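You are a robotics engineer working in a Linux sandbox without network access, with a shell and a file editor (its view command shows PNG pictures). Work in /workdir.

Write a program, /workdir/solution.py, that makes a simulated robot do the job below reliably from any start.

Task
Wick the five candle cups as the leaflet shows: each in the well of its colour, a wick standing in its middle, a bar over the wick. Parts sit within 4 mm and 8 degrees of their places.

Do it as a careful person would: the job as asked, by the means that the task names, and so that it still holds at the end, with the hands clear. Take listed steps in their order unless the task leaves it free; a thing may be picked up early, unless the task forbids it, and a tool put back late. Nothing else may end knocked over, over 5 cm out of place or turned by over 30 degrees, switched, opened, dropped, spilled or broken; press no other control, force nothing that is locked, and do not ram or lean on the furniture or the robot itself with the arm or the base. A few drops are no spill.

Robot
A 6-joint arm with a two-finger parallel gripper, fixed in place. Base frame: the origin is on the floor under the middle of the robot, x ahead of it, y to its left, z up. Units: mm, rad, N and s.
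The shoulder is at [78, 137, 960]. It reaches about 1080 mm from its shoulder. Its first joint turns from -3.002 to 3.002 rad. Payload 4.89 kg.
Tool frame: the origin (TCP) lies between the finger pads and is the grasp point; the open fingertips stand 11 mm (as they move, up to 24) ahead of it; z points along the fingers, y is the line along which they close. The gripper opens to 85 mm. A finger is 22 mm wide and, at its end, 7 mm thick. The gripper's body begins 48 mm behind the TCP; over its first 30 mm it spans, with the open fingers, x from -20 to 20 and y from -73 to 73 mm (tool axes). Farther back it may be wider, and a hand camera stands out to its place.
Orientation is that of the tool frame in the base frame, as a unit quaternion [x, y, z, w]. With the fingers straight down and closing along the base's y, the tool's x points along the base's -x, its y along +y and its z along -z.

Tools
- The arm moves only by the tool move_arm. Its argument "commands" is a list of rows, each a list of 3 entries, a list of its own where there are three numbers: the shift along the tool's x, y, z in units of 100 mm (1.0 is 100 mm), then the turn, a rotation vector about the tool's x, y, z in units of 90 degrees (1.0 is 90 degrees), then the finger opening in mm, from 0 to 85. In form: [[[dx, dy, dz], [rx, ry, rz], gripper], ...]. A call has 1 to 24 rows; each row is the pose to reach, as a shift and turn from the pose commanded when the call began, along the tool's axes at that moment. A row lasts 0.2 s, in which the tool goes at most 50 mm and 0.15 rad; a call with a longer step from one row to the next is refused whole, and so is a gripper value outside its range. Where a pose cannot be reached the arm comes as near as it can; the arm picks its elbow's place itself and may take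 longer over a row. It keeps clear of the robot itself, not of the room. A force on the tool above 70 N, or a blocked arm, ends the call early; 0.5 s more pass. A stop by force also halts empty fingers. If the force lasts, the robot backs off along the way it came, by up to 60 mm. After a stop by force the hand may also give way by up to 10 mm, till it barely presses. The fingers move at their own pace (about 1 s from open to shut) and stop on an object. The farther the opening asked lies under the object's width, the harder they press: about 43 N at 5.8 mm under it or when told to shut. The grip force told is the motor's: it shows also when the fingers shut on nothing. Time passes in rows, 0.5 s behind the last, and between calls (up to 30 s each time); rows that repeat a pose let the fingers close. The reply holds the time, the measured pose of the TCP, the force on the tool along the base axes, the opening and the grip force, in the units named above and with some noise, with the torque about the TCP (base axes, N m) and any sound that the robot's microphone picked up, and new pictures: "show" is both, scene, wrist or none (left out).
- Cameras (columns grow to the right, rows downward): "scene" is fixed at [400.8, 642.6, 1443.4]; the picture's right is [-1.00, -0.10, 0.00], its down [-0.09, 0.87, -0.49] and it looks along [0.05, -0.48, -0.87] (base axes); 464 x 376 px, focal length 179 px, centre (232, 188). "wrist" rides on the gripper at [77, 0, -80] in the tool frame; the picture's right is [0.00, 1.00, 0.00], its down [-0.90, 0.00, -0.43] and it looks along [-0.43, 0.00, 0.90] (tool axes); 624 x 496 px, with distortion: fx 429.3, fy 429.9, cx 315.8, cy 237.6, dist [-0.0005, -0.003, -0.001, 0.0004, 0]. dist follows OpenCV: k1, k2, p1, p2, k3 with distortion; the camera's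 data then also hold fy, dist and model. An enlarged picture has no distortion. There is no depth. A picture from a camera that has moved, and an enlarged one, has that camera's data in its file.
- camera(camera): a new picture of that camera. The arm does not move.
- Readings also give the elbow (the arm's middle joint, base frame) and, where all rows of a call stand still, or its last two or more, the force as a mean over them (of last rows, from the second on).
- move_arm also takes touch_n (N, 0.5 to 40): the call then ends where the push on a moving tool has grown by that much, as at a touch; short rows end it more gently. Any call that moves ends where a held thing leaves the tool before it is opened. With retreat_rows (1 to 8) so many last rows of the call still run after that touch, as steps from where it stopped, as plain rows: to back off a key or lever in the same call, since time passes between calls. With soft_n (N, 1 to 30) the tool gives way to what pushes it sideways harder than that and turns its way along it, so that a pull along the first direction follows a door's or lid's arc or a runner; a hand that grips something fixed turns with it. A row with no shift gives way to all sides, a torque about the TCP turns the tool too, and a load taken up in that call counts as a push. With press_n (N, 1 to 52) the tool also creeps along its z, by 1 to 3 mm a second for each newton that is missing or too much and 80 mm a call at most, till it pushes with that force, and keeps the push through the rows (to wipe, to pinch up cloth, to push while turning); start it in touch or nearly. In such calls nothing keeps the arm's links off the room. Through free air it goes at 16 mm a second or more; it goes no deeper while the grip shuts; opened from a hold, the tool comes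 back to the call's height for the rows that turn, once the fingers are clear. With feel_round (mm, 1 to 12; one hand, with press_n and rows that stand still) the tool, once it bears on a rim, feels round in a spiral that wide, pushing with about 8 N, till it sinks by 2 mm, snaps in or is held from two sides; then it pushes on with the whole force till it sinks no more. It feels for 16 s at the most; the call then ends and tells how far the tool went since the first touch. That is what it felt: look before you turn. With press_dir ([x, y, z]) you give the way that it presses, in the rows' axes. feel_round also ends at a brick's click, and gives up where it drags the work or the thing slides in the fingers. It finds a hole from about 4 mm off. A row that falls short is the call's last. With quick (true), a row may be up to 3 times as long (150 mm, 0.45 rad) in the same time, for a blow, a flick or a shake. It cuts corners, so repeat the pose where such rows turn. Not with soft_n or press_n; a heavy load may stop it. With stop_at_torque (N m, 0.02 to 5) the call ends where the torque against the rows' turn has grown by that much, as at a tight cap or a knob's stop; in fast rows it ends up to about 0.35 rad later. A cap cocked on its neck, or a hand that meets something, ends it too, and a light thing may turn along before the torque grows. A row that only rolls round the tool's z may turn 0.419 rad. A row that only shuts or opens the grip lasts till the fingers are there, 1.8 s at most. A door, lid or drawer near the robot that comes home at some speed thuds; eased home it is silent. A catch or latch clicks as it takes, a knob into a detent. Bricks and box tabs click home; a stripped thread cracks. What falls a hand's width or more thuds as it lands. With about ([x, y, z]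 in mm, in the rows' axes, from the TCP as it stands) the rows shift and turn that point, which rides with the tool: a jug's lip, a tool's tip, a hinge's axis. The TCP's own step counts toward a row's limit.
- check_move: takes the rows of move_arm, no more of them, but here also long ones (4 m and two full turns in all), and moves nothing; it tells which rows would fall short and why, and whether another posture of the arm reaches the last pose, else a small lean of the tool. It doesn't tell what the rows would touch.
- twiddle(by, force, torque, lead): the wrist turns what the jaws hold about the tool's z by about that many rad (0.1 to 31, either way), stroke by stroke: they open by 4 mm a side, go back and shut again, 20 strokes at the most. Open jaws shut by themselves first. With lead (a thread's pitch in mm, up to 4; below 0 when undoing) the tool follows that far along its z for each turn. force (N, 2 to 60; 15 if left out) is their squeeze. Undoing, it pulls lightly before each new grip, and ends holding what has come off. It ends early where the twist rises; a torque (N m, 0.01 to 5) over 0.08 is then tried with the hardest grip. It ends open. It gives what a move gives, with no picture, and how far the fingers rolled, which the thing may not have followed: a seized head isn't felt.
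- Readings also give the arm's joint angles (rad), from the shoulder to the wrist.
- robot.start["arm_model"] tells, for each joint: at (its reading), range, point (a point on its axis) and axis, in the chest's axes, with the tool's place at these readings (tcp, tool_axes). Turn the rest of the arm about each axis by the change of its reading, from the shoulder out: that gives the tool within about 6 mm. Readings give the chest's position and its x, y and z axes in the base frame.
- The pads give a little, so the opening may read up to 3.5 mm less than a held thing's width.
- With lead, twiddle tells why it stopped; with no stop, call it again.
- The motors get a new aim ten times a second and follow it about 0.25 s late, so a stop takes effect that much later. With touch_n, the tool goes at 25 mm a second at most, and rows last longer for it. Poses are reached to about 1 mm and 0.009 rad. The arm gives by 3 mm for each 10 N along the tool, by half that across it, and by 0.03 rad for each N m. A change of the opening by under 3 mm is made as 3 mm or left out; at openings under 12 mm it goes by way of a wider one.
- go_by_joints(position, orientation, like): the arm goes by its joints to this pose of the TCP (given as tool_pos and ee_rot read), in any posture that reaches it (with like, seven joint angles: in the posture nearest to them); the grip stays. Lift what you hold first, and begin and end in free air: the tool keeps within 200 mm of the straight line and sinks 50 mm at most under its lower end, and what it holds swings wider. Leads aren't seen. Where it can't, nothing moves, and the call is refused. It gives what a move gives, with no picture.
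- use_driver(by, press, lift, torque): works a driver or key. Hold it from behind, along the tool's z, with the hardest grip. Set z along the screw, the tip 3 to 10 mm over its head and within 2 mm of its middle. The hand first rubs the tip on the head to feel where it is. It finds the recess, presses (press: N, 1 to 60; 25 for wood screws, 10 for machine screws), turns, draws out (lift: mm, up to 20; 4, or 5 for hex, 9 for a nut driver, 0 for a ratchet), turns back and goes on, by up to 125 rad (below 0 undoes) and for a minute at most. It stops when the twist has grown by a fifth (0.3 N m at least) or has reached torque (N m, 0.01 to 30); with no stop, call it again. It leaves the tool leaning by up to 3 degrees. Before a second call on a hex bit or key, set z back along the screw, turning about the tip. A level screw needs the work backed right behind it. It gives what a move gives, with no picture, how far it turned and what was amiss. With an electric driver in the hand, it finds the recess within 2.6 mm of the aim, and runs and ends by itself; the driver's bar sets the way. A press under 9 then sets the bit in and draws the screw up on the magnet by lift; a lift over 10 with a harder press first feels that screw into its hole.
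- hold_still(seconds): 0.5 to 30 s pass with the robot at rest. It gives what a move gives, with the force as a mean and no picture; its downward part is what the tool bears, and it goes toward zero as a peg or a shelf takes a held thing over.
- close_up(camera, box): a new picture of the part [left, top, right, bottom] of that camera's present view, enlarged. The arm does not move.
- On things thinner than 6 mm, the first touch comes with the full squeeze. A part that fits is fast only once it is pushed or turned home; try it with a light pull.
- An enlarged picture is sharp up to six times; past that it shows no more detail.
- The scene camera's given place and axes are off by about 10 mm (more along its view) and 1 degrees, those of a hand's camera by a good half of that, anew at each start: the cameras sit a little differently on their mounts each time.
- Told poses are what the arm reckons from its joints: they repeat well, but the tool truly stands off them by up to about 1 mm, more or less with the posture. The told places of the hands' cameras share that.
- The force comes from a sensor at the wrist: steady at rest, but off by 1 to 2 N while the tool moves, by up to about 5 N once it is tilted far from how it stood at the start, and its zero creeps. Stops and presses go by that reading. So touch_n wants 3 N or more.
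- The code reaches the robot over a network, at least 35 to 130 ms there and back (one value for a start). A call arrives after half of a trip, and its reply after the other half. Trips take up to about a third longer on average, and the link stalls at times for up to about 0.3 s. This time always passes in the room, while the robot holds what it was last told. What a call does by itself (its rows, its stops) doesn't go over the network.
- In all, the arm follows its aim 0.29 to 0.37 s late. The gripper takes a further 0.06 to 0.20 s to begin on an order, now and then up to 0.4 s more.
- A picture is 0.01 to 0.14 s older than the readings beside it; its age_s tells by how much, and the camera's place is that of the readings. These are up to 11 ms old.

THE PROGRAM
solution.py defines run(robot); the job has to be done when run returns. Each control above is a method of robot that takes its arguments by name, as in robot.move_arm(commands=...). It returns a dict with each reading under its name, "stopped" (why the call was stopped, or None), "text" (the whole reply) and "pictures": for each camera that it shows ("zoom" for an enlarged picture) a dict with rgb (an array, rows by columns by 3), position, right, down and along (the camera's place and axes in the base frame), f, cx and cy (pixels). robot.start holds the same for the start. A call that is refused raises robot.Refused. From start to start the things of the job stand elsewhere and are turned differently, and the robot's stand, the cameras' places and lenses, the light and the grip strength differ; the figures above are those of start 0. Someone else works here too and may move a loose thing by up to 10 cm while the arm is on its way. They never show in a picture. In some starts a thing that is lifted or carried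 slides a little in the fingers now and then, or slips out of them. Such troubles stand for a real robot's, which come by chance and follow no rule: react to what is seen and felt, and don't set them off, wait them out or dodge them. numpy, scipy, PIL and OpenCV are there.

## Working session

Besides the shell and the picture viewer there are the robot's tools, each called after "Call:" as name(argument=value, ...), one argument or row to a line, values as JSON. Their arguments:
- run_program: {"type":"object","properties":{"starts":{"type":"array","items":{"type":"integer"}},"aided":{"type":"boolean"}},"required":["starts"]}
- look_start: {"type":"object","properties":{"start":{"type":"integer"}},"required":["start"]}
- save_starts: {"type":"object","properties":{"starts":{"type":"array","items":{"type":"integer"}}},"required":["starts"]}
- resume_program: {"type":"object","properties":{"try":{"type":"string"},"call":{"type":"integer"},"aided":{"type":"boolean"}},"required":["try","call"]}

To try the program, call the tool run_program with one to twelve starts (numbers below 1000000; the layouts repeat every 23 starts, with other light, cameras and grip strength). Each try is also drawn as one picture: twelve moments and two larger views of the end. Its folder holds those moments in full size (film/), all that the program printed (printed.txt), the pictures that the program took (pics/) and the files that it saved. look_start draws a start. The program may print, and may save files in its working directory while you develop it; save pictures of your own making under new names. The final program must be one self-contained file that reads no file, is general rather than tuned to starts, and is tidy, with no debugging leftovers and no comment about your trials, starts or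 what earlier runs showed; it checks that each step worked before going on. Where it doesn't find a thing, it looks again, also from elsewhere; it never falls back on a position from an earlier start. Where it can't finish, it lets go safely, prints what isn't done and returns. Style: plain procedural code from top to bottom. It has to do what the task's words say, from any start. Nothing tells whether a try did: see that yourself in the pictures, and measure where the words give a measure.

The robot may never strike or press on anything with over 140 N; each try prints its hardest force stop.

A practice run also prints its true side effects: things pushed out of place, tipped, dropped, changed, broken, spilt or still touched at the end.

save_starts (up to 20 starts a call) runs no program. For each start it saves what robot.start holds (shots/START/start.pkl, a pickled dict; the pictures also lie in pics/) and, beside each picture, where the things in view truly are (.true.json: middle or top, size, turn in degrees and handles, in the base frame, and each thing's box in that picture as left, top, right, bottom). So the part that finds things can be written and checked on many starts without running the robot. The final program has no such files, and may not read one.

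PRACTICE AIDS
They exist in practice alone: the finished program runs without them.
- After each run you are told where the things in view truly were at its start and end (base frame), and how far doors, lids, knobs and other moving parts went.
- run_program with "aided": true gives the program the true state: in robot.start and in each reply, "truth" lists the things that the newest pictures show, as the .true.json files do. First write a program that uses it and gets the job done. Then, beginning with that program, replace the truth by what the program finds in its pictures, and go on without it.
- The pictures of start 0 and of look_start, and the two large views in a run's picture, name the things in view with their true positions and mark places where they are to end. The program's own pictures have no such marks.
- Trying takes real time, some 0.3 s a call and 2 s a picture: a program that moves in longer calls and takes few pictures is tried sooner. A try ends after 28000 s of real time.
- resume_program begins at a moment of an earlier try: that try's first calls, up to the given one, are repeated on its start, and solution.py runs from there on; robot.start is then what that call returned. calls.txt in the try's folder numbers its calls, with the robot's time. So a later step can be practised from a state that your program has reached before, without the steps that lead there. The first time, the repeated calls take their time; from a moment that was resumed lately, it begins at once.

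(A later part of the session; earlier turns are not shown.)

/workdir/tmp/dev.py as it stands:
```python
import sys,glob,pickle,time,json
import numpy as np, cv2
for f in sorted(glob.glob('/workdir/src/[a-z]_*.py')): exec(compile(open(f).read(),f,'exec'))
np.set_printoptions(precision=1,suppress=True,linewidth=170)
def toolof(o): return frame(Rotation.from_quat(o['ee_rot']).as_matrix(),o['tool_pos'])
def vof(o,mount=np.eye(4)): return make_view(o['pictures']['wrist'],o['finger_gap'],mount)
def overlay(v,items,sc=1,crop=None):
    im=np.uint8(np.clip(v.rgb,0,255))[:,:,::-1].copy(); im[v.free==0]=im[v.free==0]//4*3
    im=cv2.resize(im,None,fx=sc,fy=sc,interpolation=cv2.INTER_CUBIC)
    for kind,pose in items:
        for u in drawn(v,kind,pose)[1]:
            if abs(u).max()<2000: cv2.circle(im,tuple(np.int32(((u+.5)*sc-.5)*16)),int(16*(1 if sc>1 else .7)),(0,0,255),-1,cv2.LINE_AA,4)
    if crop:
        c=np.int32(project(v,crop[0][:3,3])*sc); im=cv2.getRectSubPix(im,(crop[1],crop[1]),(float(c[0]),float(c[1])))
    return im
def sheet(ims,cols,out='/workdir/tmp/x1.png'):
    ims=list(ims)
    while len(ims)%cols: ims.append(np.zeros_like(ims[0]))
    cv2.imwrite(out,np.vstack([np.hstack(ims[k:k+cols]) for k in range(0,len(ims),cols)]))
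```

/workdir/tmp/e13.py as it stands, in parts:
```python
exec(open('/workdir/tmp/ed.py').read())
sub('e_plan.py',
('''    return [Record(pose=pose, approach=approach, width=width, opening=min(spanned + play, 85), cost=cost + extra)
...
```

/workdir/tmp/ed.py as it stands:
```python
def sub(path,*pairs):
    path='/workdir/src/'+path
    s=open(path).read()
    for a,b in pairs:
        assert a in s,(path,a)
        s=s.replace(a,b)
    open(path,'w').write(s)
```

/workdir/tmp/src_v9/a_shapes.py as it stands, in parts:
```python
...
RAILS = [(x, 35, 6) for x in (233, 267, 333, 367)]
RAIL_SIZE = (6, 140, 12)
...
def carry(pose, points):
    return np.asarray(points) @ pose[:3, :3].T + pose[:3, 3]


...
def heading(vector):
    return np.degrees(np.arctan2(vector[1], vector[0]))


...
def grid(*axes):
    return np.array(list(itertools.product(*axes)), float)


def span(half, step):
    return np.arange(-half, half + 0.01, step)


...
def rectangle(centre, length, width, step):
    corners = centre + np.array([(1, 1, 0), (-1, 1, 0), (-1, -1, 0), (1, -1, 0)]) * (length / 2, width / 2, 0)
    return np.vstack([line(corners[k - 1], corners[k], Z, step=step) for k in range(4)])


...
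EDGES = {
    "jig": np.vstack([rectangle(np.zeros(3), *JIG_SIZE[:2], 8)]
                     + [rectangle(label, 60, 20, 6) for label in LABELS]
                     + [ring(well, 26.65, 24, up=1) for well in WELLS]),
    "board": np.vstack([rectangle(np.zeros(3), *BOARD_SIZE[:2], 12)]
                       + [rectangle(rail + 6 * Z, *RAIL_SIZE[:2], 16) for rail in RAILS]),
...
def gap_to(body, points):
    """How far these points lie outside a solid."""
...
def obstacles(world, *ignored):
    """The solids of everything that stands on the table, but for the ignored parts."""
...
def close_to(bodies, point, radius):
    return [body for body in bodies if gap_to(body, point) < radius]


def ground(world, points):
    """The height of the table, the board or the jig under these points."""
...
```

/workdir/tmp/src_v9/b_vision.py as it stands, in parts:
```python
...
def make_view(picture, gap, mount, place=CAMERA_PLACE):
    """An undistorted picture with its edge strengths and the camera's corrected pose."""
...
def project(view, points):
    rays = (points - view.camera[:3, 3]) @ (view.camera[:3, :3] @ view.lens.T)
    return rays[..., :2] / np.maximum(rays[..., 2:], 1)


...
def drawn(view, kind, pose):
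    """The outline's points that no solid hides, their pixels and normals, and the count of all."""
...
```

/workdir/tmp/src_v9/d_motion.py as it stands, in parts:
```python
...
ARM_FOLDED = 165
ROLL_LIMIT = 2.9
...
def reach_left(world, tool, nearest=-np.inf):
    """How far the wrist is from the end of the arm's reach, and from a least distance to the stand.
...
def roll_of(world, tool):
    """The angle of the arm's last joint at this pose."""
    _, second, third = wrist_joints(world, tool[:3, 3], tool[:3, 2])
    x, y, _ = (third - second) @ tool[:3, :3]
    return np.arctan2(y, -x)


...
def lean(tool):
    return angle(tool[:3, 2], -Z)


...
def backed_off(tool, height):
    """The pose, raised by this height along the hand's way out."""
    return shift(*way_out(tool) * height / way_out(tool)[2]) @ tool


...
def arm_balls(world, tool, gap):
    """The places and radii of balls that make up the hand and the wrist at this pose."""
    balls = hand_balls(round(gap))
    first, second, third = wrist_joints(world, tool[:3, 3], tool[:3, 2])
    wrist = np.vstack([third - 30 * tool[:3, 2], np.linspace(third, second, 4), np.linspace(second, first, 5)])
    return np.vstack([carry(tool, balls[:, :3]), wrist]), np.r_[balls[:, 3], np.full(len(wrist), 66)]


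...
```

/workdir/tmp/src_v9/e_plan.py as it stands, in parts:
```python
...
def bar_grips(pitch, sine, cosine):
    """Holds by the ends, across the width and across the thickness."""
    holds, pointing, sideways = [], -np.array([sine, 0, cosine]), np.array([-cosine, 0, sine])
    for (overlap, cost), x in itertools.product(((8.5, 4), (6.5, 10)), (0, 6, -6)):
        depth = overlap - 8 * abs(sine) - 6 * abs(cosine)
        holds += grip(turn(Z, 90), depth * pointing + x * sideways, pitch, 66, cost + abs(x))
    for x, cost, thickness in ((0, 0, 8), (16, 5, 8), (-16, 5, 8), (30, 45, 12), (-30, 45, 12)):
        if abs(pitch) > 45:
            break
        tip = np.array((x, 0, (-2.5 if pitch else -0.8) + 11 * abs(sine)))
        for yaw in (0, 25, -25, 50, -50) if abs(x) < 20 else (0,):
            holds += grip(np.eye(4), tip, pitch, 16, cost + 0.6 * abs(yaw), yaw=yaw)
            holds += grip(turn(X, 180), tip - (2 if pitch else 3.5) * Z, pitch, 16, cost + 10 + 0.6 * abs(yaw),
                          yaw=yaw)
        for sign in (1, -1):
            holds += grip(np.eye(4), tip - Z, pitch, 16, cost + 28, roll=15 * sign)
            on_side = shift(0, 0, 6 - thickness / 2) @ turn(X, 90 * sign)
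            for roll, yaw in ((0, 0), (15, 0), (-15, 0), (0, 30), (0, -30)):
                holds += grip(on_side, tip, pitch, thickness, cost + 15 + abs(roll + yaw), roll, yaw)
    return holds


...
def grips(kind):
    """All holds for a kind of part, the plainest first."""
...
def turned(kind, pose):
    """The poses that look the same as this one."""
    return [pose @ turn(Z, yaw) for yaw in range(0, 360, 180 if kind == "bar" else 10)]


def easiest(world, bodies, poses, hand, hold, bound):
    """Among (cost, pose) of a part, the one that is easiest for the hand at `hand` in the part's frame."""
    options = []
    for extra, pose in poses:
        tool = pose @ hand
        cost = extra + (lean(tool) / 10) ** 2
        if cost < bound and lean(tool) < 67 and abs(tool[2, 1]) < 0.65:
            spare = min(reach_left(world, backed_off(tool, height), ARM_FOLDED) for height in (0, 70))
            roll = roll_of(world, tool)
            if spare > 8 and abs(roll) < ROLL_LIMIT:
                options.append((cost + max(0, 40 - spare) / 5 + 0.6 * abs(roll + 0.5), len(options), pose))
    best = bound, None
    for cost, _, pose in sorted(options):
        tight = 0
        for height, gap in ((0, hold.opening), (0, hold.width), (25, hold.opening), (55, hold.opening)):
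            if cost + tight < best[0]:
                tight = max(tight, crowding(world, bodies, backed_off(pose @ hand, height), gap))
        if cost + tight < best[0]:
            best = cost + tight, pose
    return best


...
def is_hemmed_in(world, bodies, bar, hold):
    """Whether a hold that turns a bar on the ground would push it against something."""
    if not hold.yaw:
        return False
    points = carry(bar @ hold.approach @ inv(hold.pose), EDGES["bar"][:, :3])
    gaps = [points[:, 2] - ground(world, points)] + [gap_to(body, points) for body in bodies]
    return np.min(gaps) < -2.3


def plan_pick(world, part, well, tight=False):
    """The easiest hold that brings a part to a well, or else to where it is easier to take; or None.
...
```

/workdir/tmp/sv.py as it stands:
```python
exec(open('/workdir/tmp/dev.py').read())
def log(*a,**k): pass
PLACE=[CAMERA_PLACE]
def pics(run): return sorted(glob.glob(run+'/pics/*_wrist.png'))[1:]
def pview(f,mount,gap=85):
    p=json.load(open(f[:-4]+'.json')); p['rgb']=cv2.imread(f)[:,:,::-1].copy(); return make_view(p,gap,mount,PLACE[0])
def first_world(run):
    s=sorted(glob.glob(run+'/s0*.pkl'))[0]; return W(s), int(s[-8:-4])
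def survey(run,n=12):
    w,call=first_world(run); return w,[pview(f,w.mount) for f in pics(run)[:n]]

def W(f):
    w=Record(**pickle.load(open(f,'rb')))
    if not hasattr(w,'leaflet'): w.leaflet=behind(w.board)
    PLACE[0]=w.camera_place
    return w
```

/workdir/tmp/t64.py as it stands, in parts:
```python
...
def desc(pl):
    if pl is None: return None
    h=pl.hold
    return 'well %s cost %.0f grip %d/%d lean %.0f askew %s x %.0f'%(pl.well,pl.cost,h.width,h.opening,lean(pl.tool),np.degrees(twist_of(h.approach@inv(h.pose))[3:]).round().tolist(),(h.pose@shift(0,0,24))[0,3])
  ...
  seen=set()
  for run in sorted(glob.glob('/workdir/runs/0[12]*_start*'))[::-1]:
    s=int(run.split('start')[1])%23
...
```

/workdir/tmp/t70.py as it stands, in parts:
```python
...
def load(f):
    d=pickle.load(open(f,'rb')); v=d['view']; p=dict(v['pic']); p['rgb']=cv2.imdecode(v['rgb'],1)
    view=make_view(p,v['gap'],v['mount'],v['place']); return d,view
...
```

```bash
cd /workdir; for d in runs/0{2,3}*_start*; do s=${d##*start}; if [ $((s % 23)) = 0 ] && [ -f $d/log.txt ]; then echo == $d; grep -E 'pick bar \[6[34][0-9]\.[0-9 ] +(69|70|71)' -A4 $d/log.txt | grep -E 'pick bar|TROUBLE|grip|LAG' | cut -c1-150; fi; done; echo; for d in runs/0{26,30}_start*; do echo $d $(grep -c TROUBLE $d/log.txt) $(grep TROUBLE $d/log.txt | sed 's/.*\] //' | cut -c1-48 | sort | uniq -c | tr -s ' ' | tr '\n' ';'); done
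```

```text
== runs/023_start0
 205   512s pick bar [638.8 709.8 754. ] tilt 0 -> well 2 2 cost 24 grip 16/34 lean 15
 206   516s     pick bar mark 0.71 d [ 0.9 -0.1  0.1] rot [-0.   0.1 -0.1] vs truth [ 0.7  0.7 -0.9] tilt 0/0
 208   518s TROUBLE [617.9 708.1 781. ] the fingers met something on their way to a bar
 233   570s pick bar [638.6 709.6 754.6] tilt 0 -> well 4 4 cost 26 grip 16/25 lean 14
 234   575s     pick bar mark 0.80 d [-0.  -0.1 -0. ] rot [-0.  -0.8  0. ] vs truth [-0.4  0.5 -0.4] tilt 1/0
 237   578s   grip missed -0.3 gap 16.1 force 29 None
== runs/025_start69
 158   368s pick bar [640.  711.7 752.5] tilt 18 -> well 2 2 cost 44 grip 16/25 lean 3 askew [15.  0. -0.]
 159   374s     pick bar mark 0.76 d [-1.8 -2.7  0.2] rot [-18.3   2.5   0.1] 
 159   374s pick bar [638.2 708.9 752.7] tilt 0 -> well 2 2 cost 15 grip 16/34 lean 14 askew [ 0. -0.  0.]
 161   383s     pick bar mark 0.63 d [3.1 0.4 0.1] rot [-0.  -1.2 -0.1] 
 165   388s   grip missed 2.2 gap 16.0 force 38 None
== runs/025_start92
 184   474s pick bar [639.5 709.3 754.6] tilt 0 -> well 1 1 cost 21 grip 16/25 lean 0 askew [0. 0. 0.]
 185   480s     pick bar mark 0.78 d [-0.9 -1.2  0.1] rot [0.  1.2 0.3] 
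 187   481s TROUBLE [623.2 706.8 786. ] the fingers met something on their way to a bar
 225   576s pick bar [639.6 709.4 754.5] tilt 0 -> well 3 3 cost 18 grip 16/34 lean 15 askew [ 0. -0.  0.]
 226   581s     pick bar mark 0.65 d [ 1.  -0.7  0. ] rot [ 0.  -0.4  0.3] 
 229   586s   grip missed 1.5 gap 16.0 force 31 None
== runs/026_start138
 152   358s pick bar [639.2 710.5 755.6] tilt 18 -> well 2 2 cost 15 grip 16/25 lean 18 askew [0. 0. 0.]
 153   364s     pick bar mark 0.63 d [ 0.6 -2.   0. ] rot [-18.3   0.    0.2] 
 153   364s pick bar [639.9 708.5 755.6] tilt 0 -> well 2 2 cost 61 grip 16/69 lean 14 askew [ 0. -0. 50.]
 154   369s     pick bar mark 0.81 d [ 0.1  0.2 -0. ] rot [-0.  -0.1 -0.2] 
 157   373s   grip missed -0.1 gap 9.8 force 0 stopped in row 1: the held thing left the tool; the commanded pose is now the measured one
 158   374s TROUBLE [653.7 705.6 786.7] the fingers didn't close on a bar
 162   384s pick bar [647.8 697.7 755.5] tilt 0 -> well 2 2 cost 56 grip 16/34 lean 0 askew [0. 0. 0.]
 163   402s     pick bar mark 0.82 d [ 0.1 -0.4  0. ] rot [-0.  -0.4 -0.1] 
 166   405s   grip missed 0.3 gap 16.0 force 28 None
== runs/031_start161
 317   866s pick bar [638.  709.9 754.5] tilt 0 -> well 1 1 cost 60 grip 16/69 lean 15 askew [ 0. -0. 50.]
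 318   870s     pick bar mark 0.81 d [0.2 0.3 0.2] rot [-0.   0.3  0.1] vs truth [-0.8  1.2 -0.3] tilt 0/0
 321   874s   LAG 8.7 1.0
 321   874s   grip missed 0.2 gap 9.7 force 2 None
 322   876s TROUBLE [653.2 707.2 786.9] the fingers didn't close on a bar
 327   887s pick bar [646.6 699.  754.5] tilt 0 -> well 1 1 cost 56 grip 16/34 lean 0 askew [0. 0. 0.]
 328   905s     pick bar mark 0.84 d [ 0.  -0.4  0.1] rot [ 0.  -0.2  0. ] vs truth [-1.4  0.6 -0.4] tilt 0/0
 331   908s   grip missed 0.3 gap 16.0 force 19 None
== runs/032_start184
 178   450s pick bar [641.2 710.2 753. ] tilt 0 -> well 1 1 cost 20 grip 16/25 lean 0 askew [0. 0. 0.]
 179   455s     pick bar mark 0.82 d [-2.3 -1.7  0.3] rot [ 0.   1.6 -0.1] vs truth [-0.1 -0.5 -1.7] tilt 1/0
 179   455s pick bar [638.9 708.5 753.3] tilt 1 -> well 1 1 cost 15 grip 16/34 lean 13 askew [ 0. -0.  0.]
 181   464s     pick bar mark 0.61 d [3.6 0.8 0.1] rot [-0.  -1.3 -0.7] vs truth [ 3.5  0.3 -1.6] tilt 0/0
 183   466s TROUBLE [619.9 707.  781.5] the fingers met something on their way to a bar
 238   597s pick bar [640.  708.5 755.1] tilt 0 -> well 4 4 cost 58 grip 16/69 lean 15 askew [ 0. -0. 50.]
 239   600s     pick bar mark 0.82 d [0.2 0.4 0. ] rot [-0.   0.2 -0. ] vs truth [ 1.2 -0.1  0.1] tilt 0/0
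 242   604s   LAG 9.5 0.7
 242   604s   grip missed -0.4 gap 5.5 force 3 None
 243   607s TROUBLE [652.  706.9 787.6] the fingers didn't close on a bar
 248   618s pick bar [642.2 698.9 754.7] tilt 0 -> well 4 4 cost 37 grip 16/45 lean 0 askew [  0.   0. -25.]
 249   633s     pick bar mark 0.79 d [-0.3 -0.2 -0. ] rot [-0.   0.1 -0.1] vs truth [ 0.8 -0.3 -0.3] tilt 0/0
 252   636s   grip missed -0.1 gap 22.9 force 31 None
 253   638s TROUBLE [626.5 701.6 779.4] the fingers didn't close on a bar
 257   651s pick bar [641.6 701.8 755.2] tilt 0 -> well 4 4 cost 36 grip 16/45 lean 0 askew [  0.   0. -25.]
 258   657s     pick bar mark 0.70 d [-0.2  0.3 -0.1] rot [-0.   0.3 -0.6] vs truth [0.3 0.1 0.2] tilt 1/0
 261   660s   LAG 4.9 0.9
 261   660s   grip missed -0.3 gap 23.7 force 32 None
 262   662s TROUBLE [626.8 708.5 779.6] the fingers didn't close on a bar
 276   693s pick bar [641.6 706.  755.1] tilt 0 -> well 4 4 cost 31 grip 16/45 lean 14 askew [-0. -0. 25.]
 277   698s     pick bar mark 0.75 d [-0.3  0.2  0. ] rot [ 0.  -0.9  0.3] vs truth [ 0.2 -0.7  0.1] tilt 1/0
 280   702s   grip missed 0.5 gap 15.9 force 21 None

runs/026_start135 2 2 stopped in row 6: the held thing left the tool; ;
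runs/026_start138 1 1 the fingers didn't close on a bar;
runs/026_start139 0
runs/026_start140 0
runs/026_start141 0
runs/026_start142 0
runs/026_start143 0
runs/026_start144 2 2 stopped in row 5: the held thing left the tool; ;
runs/026_start145 0
runs/026_start146 0
runs/026_start147 0
runs/026_start148 1 1 a cup isn't where it was;
runs/030_start149 3 1 a cup isn't where it was; 1 stopped in row 4: the held thing left the tool; ; 1 stopped in row 7: the held thing left the tool; ;
runs/030_start150 0
runs/030_start151 0
runs/030_start152 1 1 stopped in row 6: the held thing left the tool; ;
runs/030_start153 0
runs/030_start154 3 1 a cup isn't where it was; 2 stopped in row 5: the held thing left the tool; ;
runs/030_start155 2 2 a bar isn't where it was;
runs/030_start156 0
runs/030_start157 0
runs/030_start158 0
runs/030_start159 0
runs/030_start160 1 1 a cup isn't where it was;
```

```bash
cd /workdir; sed -n 140,226p src/a_shapes.py; cat src/z_debug.py | sed -n 1,77p; grep -n "def finger_boxes" -B12 -A14 src/b_vision.py
```

```text
            edges.append(line(corner - 8 * Y, corner + 8 * Y, normals[k], normals[(k + 1) % 8], step=2.5))
    return np.vstack(edges)


def leaflet_edges():
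    sheet = turn(X, 90 - LEAFLET_LEAN)
    edges = rectangle(Y * LEAFLET_SIZE[1] / 2, *LEAFLET_SIZE, 8)
    return carry(sheet, edges.reshape(-1, 4, 3)).reshape(edges.shape)


def finger_edges():
    """The light strips and the pads' rims of the fully open fingers, in the tool's frame."""
    ends = [((11, 44.15, -24), (11, 44.15, 4)), ((11, 49.25, -24), (11, 49.25, 4)),
            ((11, 44.7, -26.2), (11, 48.6, -26.2)), ((9.7, 44.2, 9.7), (9.7, 48, 9.7)),
            ((-11, 42.6, -20), (-11, 42.6, 4)), ((-6, 42.6, 11), (6, 42.6, 11))]
    return np.vstack([line(a * side, b * side, X, step=norm(a - b) / 8)
                      for a, b in np.array(ends) for side in ((1, 1, 1), (1, -1, 1))])


EDGES = {
    "jig": np.vstack([rectangle(np.zeros(3), *JIG_SIZE[:2], 8)]
                     + [rectangle(label, 60, 20, 6) for label in LABELS]
                     + [ring(well, 26.65, 24, up=1) for well in WELLS]),
    "board": np.vstack([rectangle(np.zeros(3), *BOARD_SIZE[:2], 12)]
                       + [rectangle(rail + 6 * Z, *RAIL_SIZE[:2], 16) for rail in RAILS]),
    "leaflet": leaflet_edges(),
    "fingers": finger_edges(),
    "cup": np.vstack([ring(26.9 * Z, 25.7, 36, up=1, out=1), ring(-26.9 * Z, 25.7, 36, up=-1, out=1)]),
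    "wick": np.vstack([ring(-39.5 * Z, 9.9, 20, up=up) for up in (1, -1)]),
    "bar": bar_edges(),
}
CUP_LIP = ring(26.9 * Z, 22.5, 36, out=1)
CUP_LINING = ring(22.5 * Z, 22.4, 36, out=-1)


def outline(kind, eye):
    """The edges that show from the point eye, in the thing's own frame."""
    edges = [EDGES[kind]]
    if kind in ("cup", "wick"):
        radius, low, high = (26, -25, 25) if kind == "cup" else (ROD_RADIUS, -33, 38)
        toward = unit(eye * (1, 1, 0))
        side = np.cross(Z, toward)
        sine = radius / max(norm(eye[:2]), radius)
        if sine < 0.9:
            for sign in (1, -1):
                foot = radius * (sine * toward + sign * np.sqrt(1 - sine ** 2) * side)
                edges.append(line(foot + low * Z, foot + high * Z, unit(eye)))
        if kind == "cup" and eye[2] > 40:
            edges += [CUP_LIP, CUP_LINING]
        if kind == "wick":
            end = 38.6 * Z + 1.4 * np.cross(unit(eye - 40 * Z), side)
            edges.append(line(end - 0.4 * side, end + 0.4 * side, unit(eye), step=0.2))
    edges = np.vstack(edges)
    sight = eye - edges[:, :3]
    return edges[((sight * edges[:, 6:9]).sum(1) > 0) | ((sight * edges[:, 9:]).sum(1) > 0)]


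def fingertip(gap):
    """How far the fingertips stand ahead of the TCP at this opening."""
    return np.interp(gap, (0, 16, 35, 52, 66, 85), (23.8, 24.1, 22.9, 20.5, 17.2, 11))


def finger_boxes(gap):
    """Lowest and highest corners of boxes around the finger on the tool's +y side."""
    half, tip = gap / 2, fingertip(gap)
    return [((-11, half, tip - 38), (11, half + 7, tip)),
            ((-7.5, half + 7, tip - 38), (7.5, half + 13, tip - 9)),
            ((-14, half + 1, tip - 62), (14, half + 19, tip - 36)),
            ((-20, half + 12, tip - 85), (20, half + 31 + 0.2 * (85 - gap), tip - 44))]


def extent(kind, pose):
    """The lowest and the highest level of a part."""
    heights = carry(pose, np.vstack([EDGES[kind][:, :3], HALF_HEIGHT[kind] * Z]))[:, 2]
    return heights.min(), heights.max()


# ---------------------------------------------------------------- solids

def solid(pose, half, radius=0.0, wall=0.0, margin=1.5, comfort=8.0):
    """A box, widened by a radius around its z; with a wall's thickness, only its sides.

    The hand has to stay `margin` away from it, and would rather stay `comfort` farther.
    """
    return Record(inverse=inv(pose), half=np.array(half, float), radius=radius, wall=wall,
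                  margin=margin, comfort=comfort)


import pickle, time
np.set_printoptions(precision=1, suppress=True, linewidth=200)
CAP = 1700
RESUME = None
DBG = Record(world=None, n=0, file=None, calls=0)
NAMES = {'cup': 'candle cup', 'wick': 'tabbed wick', 'bar': 'centring bar', 'jig': 'pouring jig'}
def short(s): return None if s is None else s[:40]
def log(*a, quiet=False):
    if DBG.world is None: return
    print('%4d %5.0fs' % (DBG.calls, DBG.world.reply['t']), *a, file=DBG.file, flush=True)
DROPS = dict(cup=0, wick=0, bar=0)
def staged(world, f, k):
    rows = k['commands']
    if not hasattr(DBG, 'rng'):
        DBG.rng = np.random.default_rng(int(abs(world.reply['tool_pos'][0] * 1000 + world.reply['tool_pos'][1] * 10 + world.shoulder[1] * 7777))); DBG.left = dict(DROPS)
    fresh = world.held and getattr(DBG, 'hold', None) is not world.in_hand and getattr(DBG, 'part', None) is not world.held
    if world.held and 'touch_n' not in k and len(rows) > 8 and fresh:
        DBG.part = world.held
        if DBG.left[world.held.kind] and DBG.rng.random() < 0.5:
            DBG.left[world.held.kind] -= 1
            n = int(DBG.rng.integers(3, 7) if DBG.rng.random() < 0.7 else DBG.rng.integers(3, len(rows) - 1))
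            rows = rows[:n] + [[a, b, min(85, world.hold.width + 14)] for a, b, _ in rows[n:n + 2]]
            r = dict(f(commands=rows)); r['stopped'] = 'staged in row %d: the held thing left the tool' % n
            return r
    return f(**k)
def dbg_offset(world, end):
    DBG.bars = getattr(DBG, 'bars', 0) + 1
    if DBG.bars not in (1, 4): return end
    log('STAGED OFFSET'); return end + world.jig[:3, 0] * (3.6 if DBG.bars == 1 else -4.6)
def dbg_start(robot):
    if RESUME is None: return robot.start
    start = dict(robot.move_arm(commands=[[[0, 0, 0], [0, 0, 0], 85]] * 3, show='wrist')); start['arm_model'] = dict(point=[RESUME]); start['chest position'] = np.zeros(3)
    return start
def dbg_begin(world):
    DBG.world = world; DBG.file = open('log.txt', 'w'); robot = world.robot
    class Counting:
        def __getattr__(self, name):
            f = getattr(robot, name)
            if name in ('start', 'Refused'): return f
            def g(*a, **k):
                DBG.calls += 1
                if world.reply['t'] > CAP: log('CAP'); raise SystemError('cap')
                r = staged(world, f, k) if name == 'move_arm' and 'truth' in world.reply else f(*a, **k)
                if r.get('stopped') and 'as much as was asked' not in r['stopped']: log('STOP', r['stopped'], r['tool_pos'], r['finger_gap'])
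                if 'out of reach' in r['text']: log('SHORT', [l for l in r['text'].splitlines() if 'out of reach' in l][0][40:], r['tool_pos'])
                return r
            return g
    world.robot = Counting()
def truth_err(world, kind, pose):
    T = [t for t in world.reply.get('truth') or [] if t['name'] == NAMES[kind]]
    if not T: return ''
    t = min(T, key=lambda t: norm(pose[:3, 3] - t['centre']))
    return 'vs truth %s tilt %.0f/%s' % (pose[:3, 3] - t['centre'], angle(pose[:3, 2], Z), t.get('tilt'))
def picture_of(view, items):
    im = np.uint8(np.clip(view.rgb, 0, 255))[:, :, ::-1].copy(); im[view.free == 0] = im[view.free == 0] // 4 * 3
    for kind, pose, colour in items:
        for u in drawn(view, kind, pose)[1]:
            if abs(u).max() < 2000: cv2.circle(im, tuple(np.int32(u * 16)), 12, colour, -1, cv2.LINE_AA, 4)
    return im
def keep(view):
    d = dict(vars(view)); d['rgb'] = cv2.imencode('.png', DBG.world.reply['pictures']['wrist']['rgb'])[1]; d['pic'] = {k: v for k, v in DBG.world.reply['pictures']['wrist'].items() if k != 'rgb'}; d['mount'] = DBG.world.mount; d['free'] = cv2.imencode('.png', view.free)[1]; d['spread'] = {}; d['place'] = DBG.world.camera_place; d.pop('tensor'); return d
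def dbg(world, name, view, kind, pose, mark, before):
    ch = twist_of(inv(before) @ pose)
    log('   ', name, kind, 'mark %.2f' % mark, 'd', pose[:3, 3] - before[:3, 3], 'rot', np.degrees(ch[3:]), truth_err(world, kind, pose))
    cv2.imwrite('d%04d_%s_%s.jpg' % (DBG.calls, name, kind), picture_of(view, [(kind, pose, (0, 0, 255))]))
    pickle.dump(dict(view=keep(view), kind=kind, pose=pose, before=before, truth=world.reply.get('truth'), jig=world.jig), open('d%04d_%s_%s.pkl' % (DBG.calls, name, kind), 'wb'))
def dbg_stock(world, views):
    log('parts:', ' '.join('%s%s(%d,%d,%d t%d %.2f)' % (p.kind[0], '' if p.colour is None else p.colour, *p.pose[:3, 3], angle(p.pose[:3, 2], Z), p.mark) for p in world.parts))
    ims = [picture_of(v, [(p.kind, p.pose, (0, 0, 255)) for p in world.parts]) for v in views]
    while len(ims) % 3: ims.append(0 * ims[0])
    cv2.imwrite('d%04d_stock.jpg' % DBG.calls, np.vstack([np.hstack(ims[k:k + 3]) for k in range(0, len(ims), 3)]))
    dbg_state(world)
def dbg_state(world):
    pickle.dump({k: v for k, v in vars(world).items() if k not in ('robot', 'reply')}, open('s%04d.pkl' % DBG.calls, 'wb'))
def dbg_end(world):
    log('END undone', undone(world), 'cpu %.0f' % time.process_time(), 'MB', __import__('resource').getrusage(0).ru_maxrss // 1024); print('end t=%.0f' % world.reply['t'], 'undone', undone(world))
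```

```bash
cd /workdir; cat > tmp/t80.py <<'E'
exec(open('/workdir/tmp/sv.py').read())
ims=[]
for run,call,st in (('032_start184','0239','0228'),('032_start184','0179','0178'),('023_start0','0206',None),('025_start92','0185',None)):
    d=pickle.load(open(f'/workdir/runs/{run}/d{call}_pick_bar.pkl','rb'))
    ss=[s for s in sorted(glob.glob(f'/workdir/runs/{run}/s0*.pkl')) if s[-8:-4]<call][-1]
    w=W(ss)
    v=d['view']; p=dict(v['pic']); p['rgb']=cv2.imdecode(v['rgb'],1)
    view=make_view(p,34,v['mount'],v['place'])
    print(run,'board',w.board[:3,3],heading(w.board[:3,0]),'jig',w.jig[:3,3],'bar',d['pose'][:3,3],carry(inv(w.board),d['pose'][:3,3]))
    im=np.uint8(p['rgb'])[:,:,::-1].copy()
    for rail in RAILS:
        pts=carry(w.board,rectangle(rail+6*Z,*RAIL_SIZE[:2],2)[:,:3])
        for u in project(view,pts):
            if abs(u).max()<2000: cv2.circle(im,tuple(np.int32(u*16)),10,(255,0,0),-1,cv2.LINE_AA,4)
    for u in drawn(view,'bar',d['pose'])[1]: cv2.circle(im,tuple(np.int32(u*16)),10,(0,0,255),-1,cv2.LINE_AA,4)
    ims.append(im)
sheet(ims,2)
E
python tmp/t80.py
```

```text
032_start184 board [405.5 585.1 749.6] -0.18071338027966743 jig [406.1 683.8 774.7] bar [640.2 708.9 755.1] [234.3 124.5   5.4]
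032_start184 board [405.5 585.1 749.6] -0.18071338027966743 jig [406.1 683.8 774.7] bar [638.9 708.5 753.3] [233.1 124.1   3.6]
023_start0 board [404.5 585.9 749.1] -0.009454254392346963 jig [404.6 684.6 774.1] bar [639.7 709.7 754.1] [235.2 123.8   5. ]
025_start92 board [405.  584.8 750.1] -0.033562932212605215 jig [404.9 683.5 775.1] bar [638.5 708.1 754.8] [233.5 123.5   4.6]
```

View /workdir/tmp/x1.png

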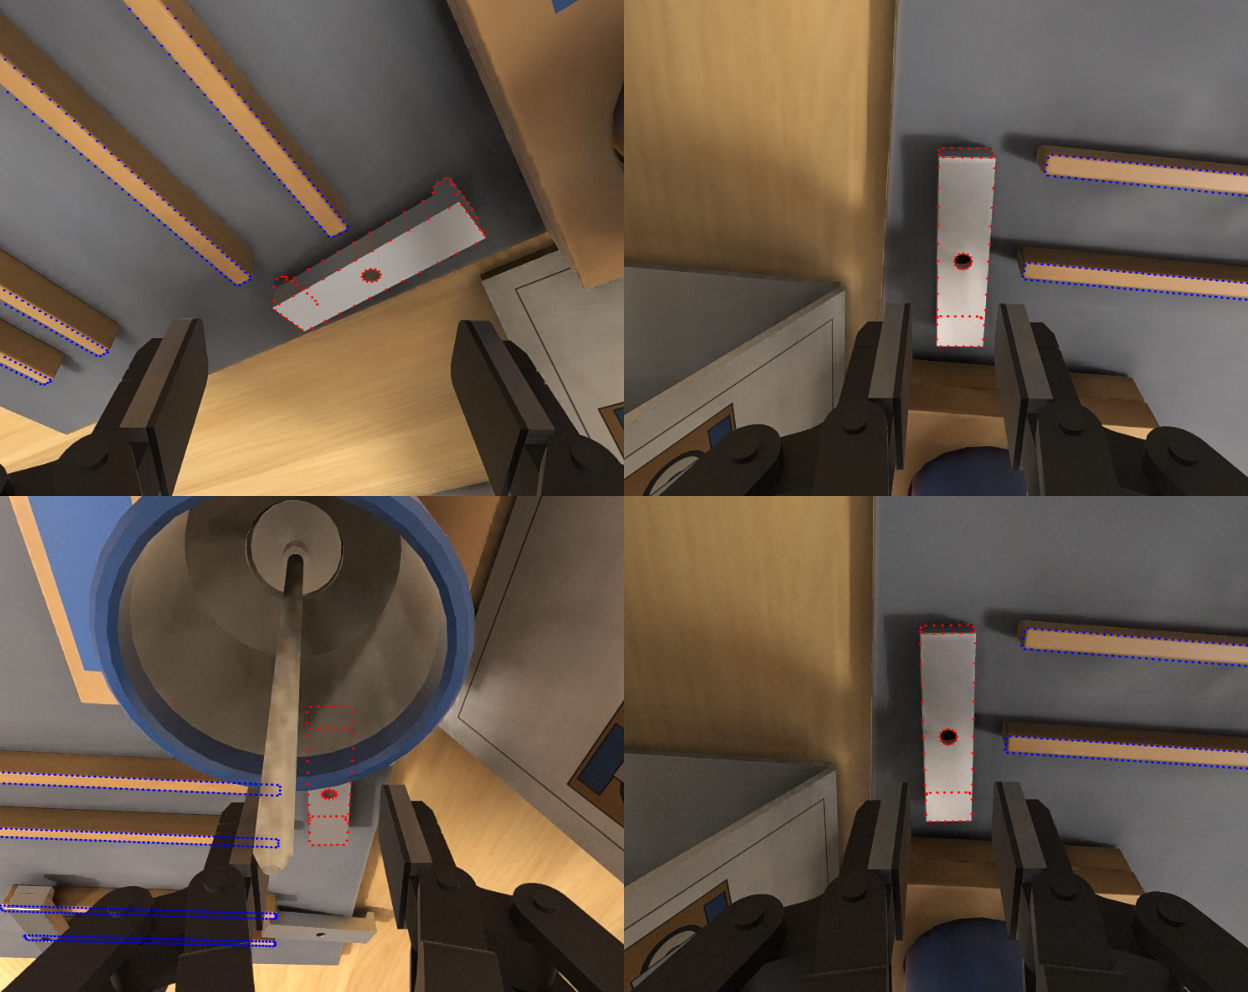

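```bash
cd /workdir; grep -n "def settled" -A26 src/*.py | cut -d- -f3- | cut -c1-150; python tmp/t64.py > tmp/t64_before.txt 2>&1; cat tmp/t64_before.txt
```

```text
src/c_find.py:210:def settled(world, views, kind, pose, mark, least):
    """A fitted pose and its score, made exact if the part is in a seat, stands flat or lies square."""
    if kind == "wick" and abs(pose[2, 2]) < 0.6 and len(views) > 1 and mark > 0.4:
        pose = end_for_end(world, views, pose)
        return pose, score(views, kind, pose, least)
    place = min((seat(world, kind, well) for well in ALL_WELLS), key=lambda place: distance(place, pose))
    if distance(place, pose) < 10 and (kind != "cup" or pose[2, 2] > 0):
        tied = best_fit(views, kind, [place], grid(span(2, 1), span(2, 1), [0]), 1.5, least=least, slack=TIED)
        return tied if tied[1] > mark - 0.1 else (pose, mark)
    if kind == "bar":
        roll = (np.degrees(np.arctan2(pose[2, 1], pose[2, 2])) + 45) % 90 - 45
        square, square_mark = best_fit(views, kind, [pose @ turn(X, -roll)], grid(span(3, 1), span(3, 1), [0]), 1.2,
                                       least=least, slack=(2, 2, 0.2, 0.003, 0.003, 0.003))
        return square if abs(roll) < 17 and square_mark > mark - 0.13 else pose, mark
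    height = ground(world, pose[:3, 3]) + HALF_HEIGHT[kind]
    if abs(pose[2, 3] - height) < 2.5 and angle(pose[:3, 2], Z) < 2.5:
        pose = shift(*pose[:2, 3], height) @ turn(Z, heading(pose[:3, 0]))
    return pose, mark


def proof(world, view, kind, pose):
    """The shares of a part's ends and of its middle that lie on edges which the jig doesn't account for."""
    found = match(view, kind, pose, 3)
    if not found:
        return 0.0, 0.0
    _, pixels, normals, _ = drawn(view, "jig", world.jig)
    apart = (found.pixels + found.offset[:, None] * found.normals)[:, None] - pixels
1932
024_start111/s0199 well None cost 111 grip 3/21 lean 45 askew [0.0, 0.0, 0.0] x -6 0.6s
024_start33/s0188 well None cost 87 grip 16/69 lean 45 askew [-0.0, 0.0, 50.0] x 0 0.3s
20 cup [-34. 359. 765.] tilt 92 well None cost 33 grip 55/73 lean 30 askew [0.0, 0.0, 0.0] x -4 0.2s
20 wick [573. 377. 746.] tilt 95 well None cost 57 grip 3/21 lean 50 askew [0.0, 0.0, 0.0] x -3 0.7s
20 bar [795. 683. 760.] tilt 8 well 4 cost 40 grip 16/45 lean 28 askew [-0.0, -0.0, 25.0] x -0 0.2s
10 bar [678. 792. 750.] tilt 8 well 3 cost 46 grip 16/45 lean 28 askew [0.0, -0.0, -25.0] x 16 0.3s
9 bar [581. 711. 756.] tilt 90 well None cost 62 grip 66/84 lean 0 askew [0.0, 0.0, 0.0] x -0 1.8s
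7 wick [477. 378. 746.] tilt 95 well None cost 57 grip 3/21 lean 50 askew [0.0, 0.0, 0.0] x -3 0.7s
7 bar [647. 745. 750.] tilt 8 well 3 cost 29 grip 16/45 lean 8 askew [0.0, -0.0, -25.0] x -16 0.3s
6 bar [495. 690. 757.] tilt 90 well None cost 9 grip 66/84 lean 0 askew [0.0, 0.0, 0.0] x 0 2.5s
0 bar [640. 708. 756.] tilt 0 well 2 cost 59 grip 16/69 lean 15 askew [0.0, -0.0, 50.0] x 16 0.3s
Traceback (most recent call last):
  File "/workdir/tmp/t64.py", line 23, in <module>
    p,well=next_move(w,kind); t=time.time()
    ^^^^^^
TypeError: cannot unpack non-iterable NoneType object
```

```bash
cd /workdir; cat > tmp/e81.py <<'E'
exec(open('/workdir/tmp/ed.py').read())
sub('e_plan.py',
("""    for x, cost, thickness in ((0, 0, 8), (16, 5, 8), (-16, 5, 8), (30, 45, 12), (-30, 45, 12)):
        if abs(pitch) > 45:
            break
        tip = np.array((x, 0, (-2.5 if pitch else -0.8) + 11 * abs(sine)))
""","""    for x, cost in ((0, 0), (16, 5), (-16, 5), (22, 12), (-22, 12), (30, 45), (-30, 45)):
        if abs(pitch) > 45:
            break
        tip, thickness = np.array((x, 0, (-2.5 if pitch else -0.8) + 11 * abs(sine))), 8 if abs(x) < 20 else 12
"""),
("""    best = bound, None
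    for cost, _, pose in sorted(options):
        tight = 0
        for height, gap in ((0, hold.opening), (0, hold.width), (25, hold.opening), (55, hold.opening)):
""","""    best = bound, None
    closing = np.linspace(hold.opening, hold.width, 2 + int((hold.opening - hold.width) / 20))
    for cost, _, pose in sorted(options):
        tight = 0
        for height, gap in [(0, gap) for gap in closing] + [(25, hold.opening), (55, hold.opening)]:
"""),
("""    points = carry(bar @ hold.approach @ inv(hold.pose), EDGES["bar"][:, :3])
    gaps = [points[:, 2] - ground(world, points)] + [gap_to(body, points) for body in bodies]
    return np.min(gaps) < -2.3
""","""    points = carry(bar @ hold.approach @ inv(hold.pose), grid(span(33, 2), (-8, 8), (-2, 6))) + Z
    gaps = [points[:, 2] - ground(world, points)] + [gap_to(body, points) for body in bodies]
    return np.min(gaps) < -1.3
"""))
E
python tmp/e81.py; sed -i 's/p,well=next_move(w,kind); t=time.time()/nm=next_move(w,kind)\n            if nm is None: break\n            p,well=nm; t=time.time()/' tmp/t64.py; sed -i "s#runs/0\[12\]\*_start#runs/0[123]*_start#" tmp/t64.py; python tmp/t64.py; python tmp/why.py runs/032_start184/s0228.pkl bar 8 2>&1 | cut -c1-190 | head -10
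```

```text
2436
024_start111/s0199 well None cost 111 grip 3/21 lean 45 askew [0.0, 0.0, 0.0] x -6 0.6s
024_start33/s0188 well None cost 87 grip 16/69 lean 45 askew [-0.0, 0.0, 50.0] x 0 0.4s
9 bar [582. 710. 757.] tilt 90 well None cost 62 grip 66/84 lean 0 askew [0.0, 0.0, 0.0] x -0 2.8s
19 wick [271. 384. 746.] tilt 96 well None cost 65 grip 3/21 lean 36 askew [0.0, -0.0, 0.0] x -1 0.5s
14 bar [341. 700. 757.] tilt 90 well None cost 28 grip 8/17 lean 0 askew [0.0, 0.0, 0.0] x -16 1.7s
12 wick [432. 375. 746.] tilt 95 well None cost 57 grip 3/21 lean 50 askew [0.0, 0.0, 0.0] x -3 0.9s
7 wick [477. 378. 746.] tilt 95 well None cost 57 grip 3/21 lean 50 askew [0.0, 0.0, 0.0] x -3 0.9s
6 bar [496. 688. 757.] tilt 90 well None cost 9 grip 66/84 lean 0 askew [0.0, 0.0, 0.0] x 0 3.6s
22 bar [679. 745. 757.] tilt 90 well None cost 39 grip 8/26 lean 15 askew [15.0, 0.0, 0.0] x 0 0.9s
20 wick [572. 378. 746.] tilt 95 well None cost 57 grip 3/21 lean 50 askew [0.0, 0.0, 0.0] x -3 0.9s
20 bar [795. 683. 760.] tilt 8 well 4 cost 44 grip 66/84 lean 36 askew [0.0, -0.0, 0.0] x -0 0.4s
10 bar [678. 792. 750.] tilt 8 well 3 cost 52 grip 16/36 lean 28 askew [0.0, -0.0, -25.0] x 16 0.5s
[0, 1, 2, 3, 4, 5, 6, 7, 8, 9, 10, 11, 12, 13, 14, 15, 16, 17, 18, 19, 20, 21, 22]
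bar [640.  708.5 755.1] axis [-0.0, -0.0, 1.0] board [234.2 124.1   5.4] shoulder [ 59.9   0.1 960. ] board heading -0.18071338027966743
[None, (15, None, 15)]
2.5 w 16/60 cost 41 lean 45 dir 135 reach [20. 16.] roll 1.2 ('body [406. 684. 762.]', 0, [11, -37, 19])
1.1 w 16/60 cost 41 lean 35 dir 135 reach [24. 18.] roll 1.3 ('body [406. 684. 762.]', 0, [11, -37, 19])
1.1 w 16/60 cost 41 lean 35 dir 135 reach [24. 18.] roll -1.8 ('body [406. 684. 762.]', 0, [-11, 37, 19])
0.5 w 16/69 cost 35 lean 45 dir 135 reach [20. 16.] roll 1.2 ('body [406. 684. 762.]', 0, [11, -41, 16])
0.1 w 16/69 cost 35 lean 15 dir 54 reach [64. 58.] roll 2.9 ('body [673. 619. 756.]', 0, [-11, 34, 16])
0.1 w 16/69 cost 35 lean 15 dir 54 reach [64. 58.] roll -0.2 ('body [673. 619. 756.]', 0, [11, -34, 16])
-0.2 w 16/60 cost 41 lean 25 dir 135 reach [25. 18.] roll 1.4 ('body [406. 684. 762.]', 0, [11, -37, 19])
-0.2 w 16/60 cost 41 lean 25 dir 135 reach [25. 18.] roll -1.7 ('body [406. 684. 762.]', 0, [-11, 37, 19])
```

```bash
cd /workdir; cat > tmp/t82.py <<'E'
exec(open('/workdir/tmp/t64.py').read().split("if __name__")[0])
w=W('/workdir/runs/032_start184/s0228.pkl')
p=[p for p in w.parts if p.kind=='bar' and abs(p.pose[0,3]-640)<5][0]; p.failed_tools=[]
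pl=plan_pick(w,p,4,True); print(desc(pl), 'cam dir', heading(pl.tool[:3,0]))
here=close_to(obstacles(w,p),p.pose[:3,3],380)
rows=[]
for h in grips('bar'):
    if h.width!=16 or h.yaw: continue
    for pose in turned('bar',p.pose):
        tool=pose@h.approach
        if lean(tool)>40 or min(reach_left(w,backed_off(tool,k),ARM_FOLDED) for k in (0,70))<8 or abs(roll_of(w,tool))>ROLL_LIMIT: continue
        sp={}
        for height,gap in ((0,h.opening),(0,h.width),(25,h.opening),(55,h.opening)):
            pts,r=arm_balls(w,backed_off(tool,height),gap)
            sp['gr']=min(sp.get('gr',99),(pts[:,2]-r-ground(w,pts)).min())
            for b in here:
                k=str(inv(b.inverse)[:3,3].round().astype(int).tolist())
                sp[k]=min(sp.get(k,99),(gap_to(b,pts)-r).min()-b.margin)
        o=sorted(sp.items(),key=lambda kv:kv[1])[:3]
        rows.append((o[0][1],'open %d cost %d lean %.0f dir %.0f cam %.0f tipx %.0f'%(h.opening,h.cost,lean(tool),heading(tool[:3,2]),heading(tool[:3,0]),carry(tool,24*Z)[0]),[(k,round(v,1)) for k,v in o]))
for r in sorted(rows,key=lambda r:-r[0])[:25]: print(r[1],r[2])
E
python tmp/t82.py | sed 's/np.float64//g'
```

```text
well 4 cost 15 grip 16/34 lean 15 askew [0.0, -0.0, 0.0] x -16 cam dir -175.0499821747007
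open 25 cost 51 lean 15 dir 5 cam 5 tipx 670 [('[406, 868, 860]', (-0.8)), ('[673, 619, 756]', (1.3)), ('gr', (3.0))]
open 25 cost 39 lean 15 dir 94 cam -175 tipx 656 [('gr', (-0.8)), ('[673, 619, 756]', (0.1)), ('[548, 691, 809]', (1.7))]
open 25 cost 39 lean 15 dir 94 cam 5 tipx 656 [('gr', (-0.8)), ('[673, 619, 756]', (0.1)), ('[639, 619, 756]', (3.9))]
open 25 cost 46 lean 15 dir 94 cam 5 tipx 618 [('gr', (-1.0)), ('[639, 619, 756]', (3.9)), ('[406, 868, 860]', (7.4))]
open 25 cost 46 lean 15 dir 94 cam -175 tipx 618 [('gr', (-1.0)), ('[548, 691, 809]', (0.2)), ('[639, 619, 756]', (3.9))]
open 25 cost 79 lean 15 dir 94 cam 5 tipx 610 [('gr', (-1.0)), ('[406, 684, 762]', (4.0)), ('[548, 691, 809]', (4.6))]
open 25 cost 79 lean 15 dir 94 cam -175 tipx 610 [('gr', (-1.0)), ('[548, 691, 809]', (3.4)), ('[406, 684, 762]', (4.0))]
open 34 cost 33 lean 15 dir 94 cam 5 tipx 656 [('gr', (-1.4)), ('[673, 619, 756]', (-0.4)), ('[639, 619, 756]', (3.9))]
open 34 cost 33 lean 15 dir 94 cam -175 tipx 656 [('gr', (-1.4)), ('[673, 619, 756]', (-0.4)), ('[548, 691, 809]', (1.7))]
open 25 cost 51 lean 0 dir 10 cam 5 tipx 610 [('[406, 868, 860]', (-1.5)), ('[548, 691, 809]', (4.2)), ('gr', (4.4))]
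open 25 cost 51 lean 0 dir 10 cam -175 tipx 610 [('[406, 868, 860]', (-1.5)), ('[548, 691, 809]', (4.1)), ('gr', (4.4))]
open 34 cost 40 lean 15 dir 94 cam 5 tipx 618 [('gr', (-1.6)), ('[639, 619, 756]', (3.5)), ('[406, 868, 860]', (4.9))]
open 34 cost 40 lean 15 dir 94 cam -175 tipx 618 [('gr', (-1.6)), ('[548, 691, 809]', (0.2)), ('[639, 619, 756]', (3.5))]
open 34 cost 73 lean 15 dir 94 cam 5 tipx 610 [('gr', (-1.6)), ('[406, 684, 762]', (4.0)), ('[548, 691, 809]', (4.6))]
open 34 cost 73 lean 15 dir 94 cam -175 tipx 610 [('gr', (-1.6)), ('[548, 691, 809]', (3.4)), ('[406, 684, 762]', (4.0))]
open 25 cost 18 lean 0 dir 10 cam 5 tipx 618 [('[406, 868, 860]', (-1.7)), ('[639, 619, 756]', (4.1)), ('gr', (4.5))]
open 25 cost 18 lean 0 dir 10 cam -175 tipx 618 [('[406, 868, 860]', (-1.7)), ('[548, 691, 809]', (1.0)), ('[639, 619, 756]', (4.1))]
open 25 cost 11 lean 0 dir 10 cam 5 tipx 624 [('[639, 619, 756]', (-1.7)), ('[406, 868, 860]', (-1.5)), ('gr', (4.5))]
open 25 cost 11 lean 0 dir 10 cam -175 tipx 624 [('[548, 691, 809]', (-2.1)), ('[639, 619, 756]', (-1.7)), ('[406, 868, 860]', (-1.5))]
open 25 cost 39 lean 15 dir 94 cam 5 tipx 624 [('[639, 619, 756]', (-2.1)), ('gr', (-0.9)), ('[406, 868, 860]', (7.4))]
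open 25 cost 79 lean 15 dir 94 cam -175 tipx 670 [('[673, 619, 756]', (-2.1)), ('gr', (-0.7)), ('[548, 691, 809]', (14.3))]
open 25 cost 79 lean 15 dir 94 cam 5 tipx 670 [('[673, 619, 756]', (-2.1)), ('gr', (-0.7)), ('[639, 619, 756]', (17.9))]
open 25 cost 18 lean 15 dir 5 cam -175 tipx 618 [('[406, 868, 860]', (-2.3)), ('[548, 691, 809]', (0.4)), ('[478, 693, 809]', (1.2))]
open 25 cost 79 lean 29 dir 34 cam -2 tipx 670 [('gr', (-2.4)), ('[673, 619, 756]', (-1.7)), ('[548, 691, 809]', (-0.2))]
open 25 cost 46 lean 21 dir 49 cam 1 tipx 662 [('gr', (-2.4)), ('[673, 619, 756]', (-0.5)), ('[639, 619, 756]', (6.2))]
```

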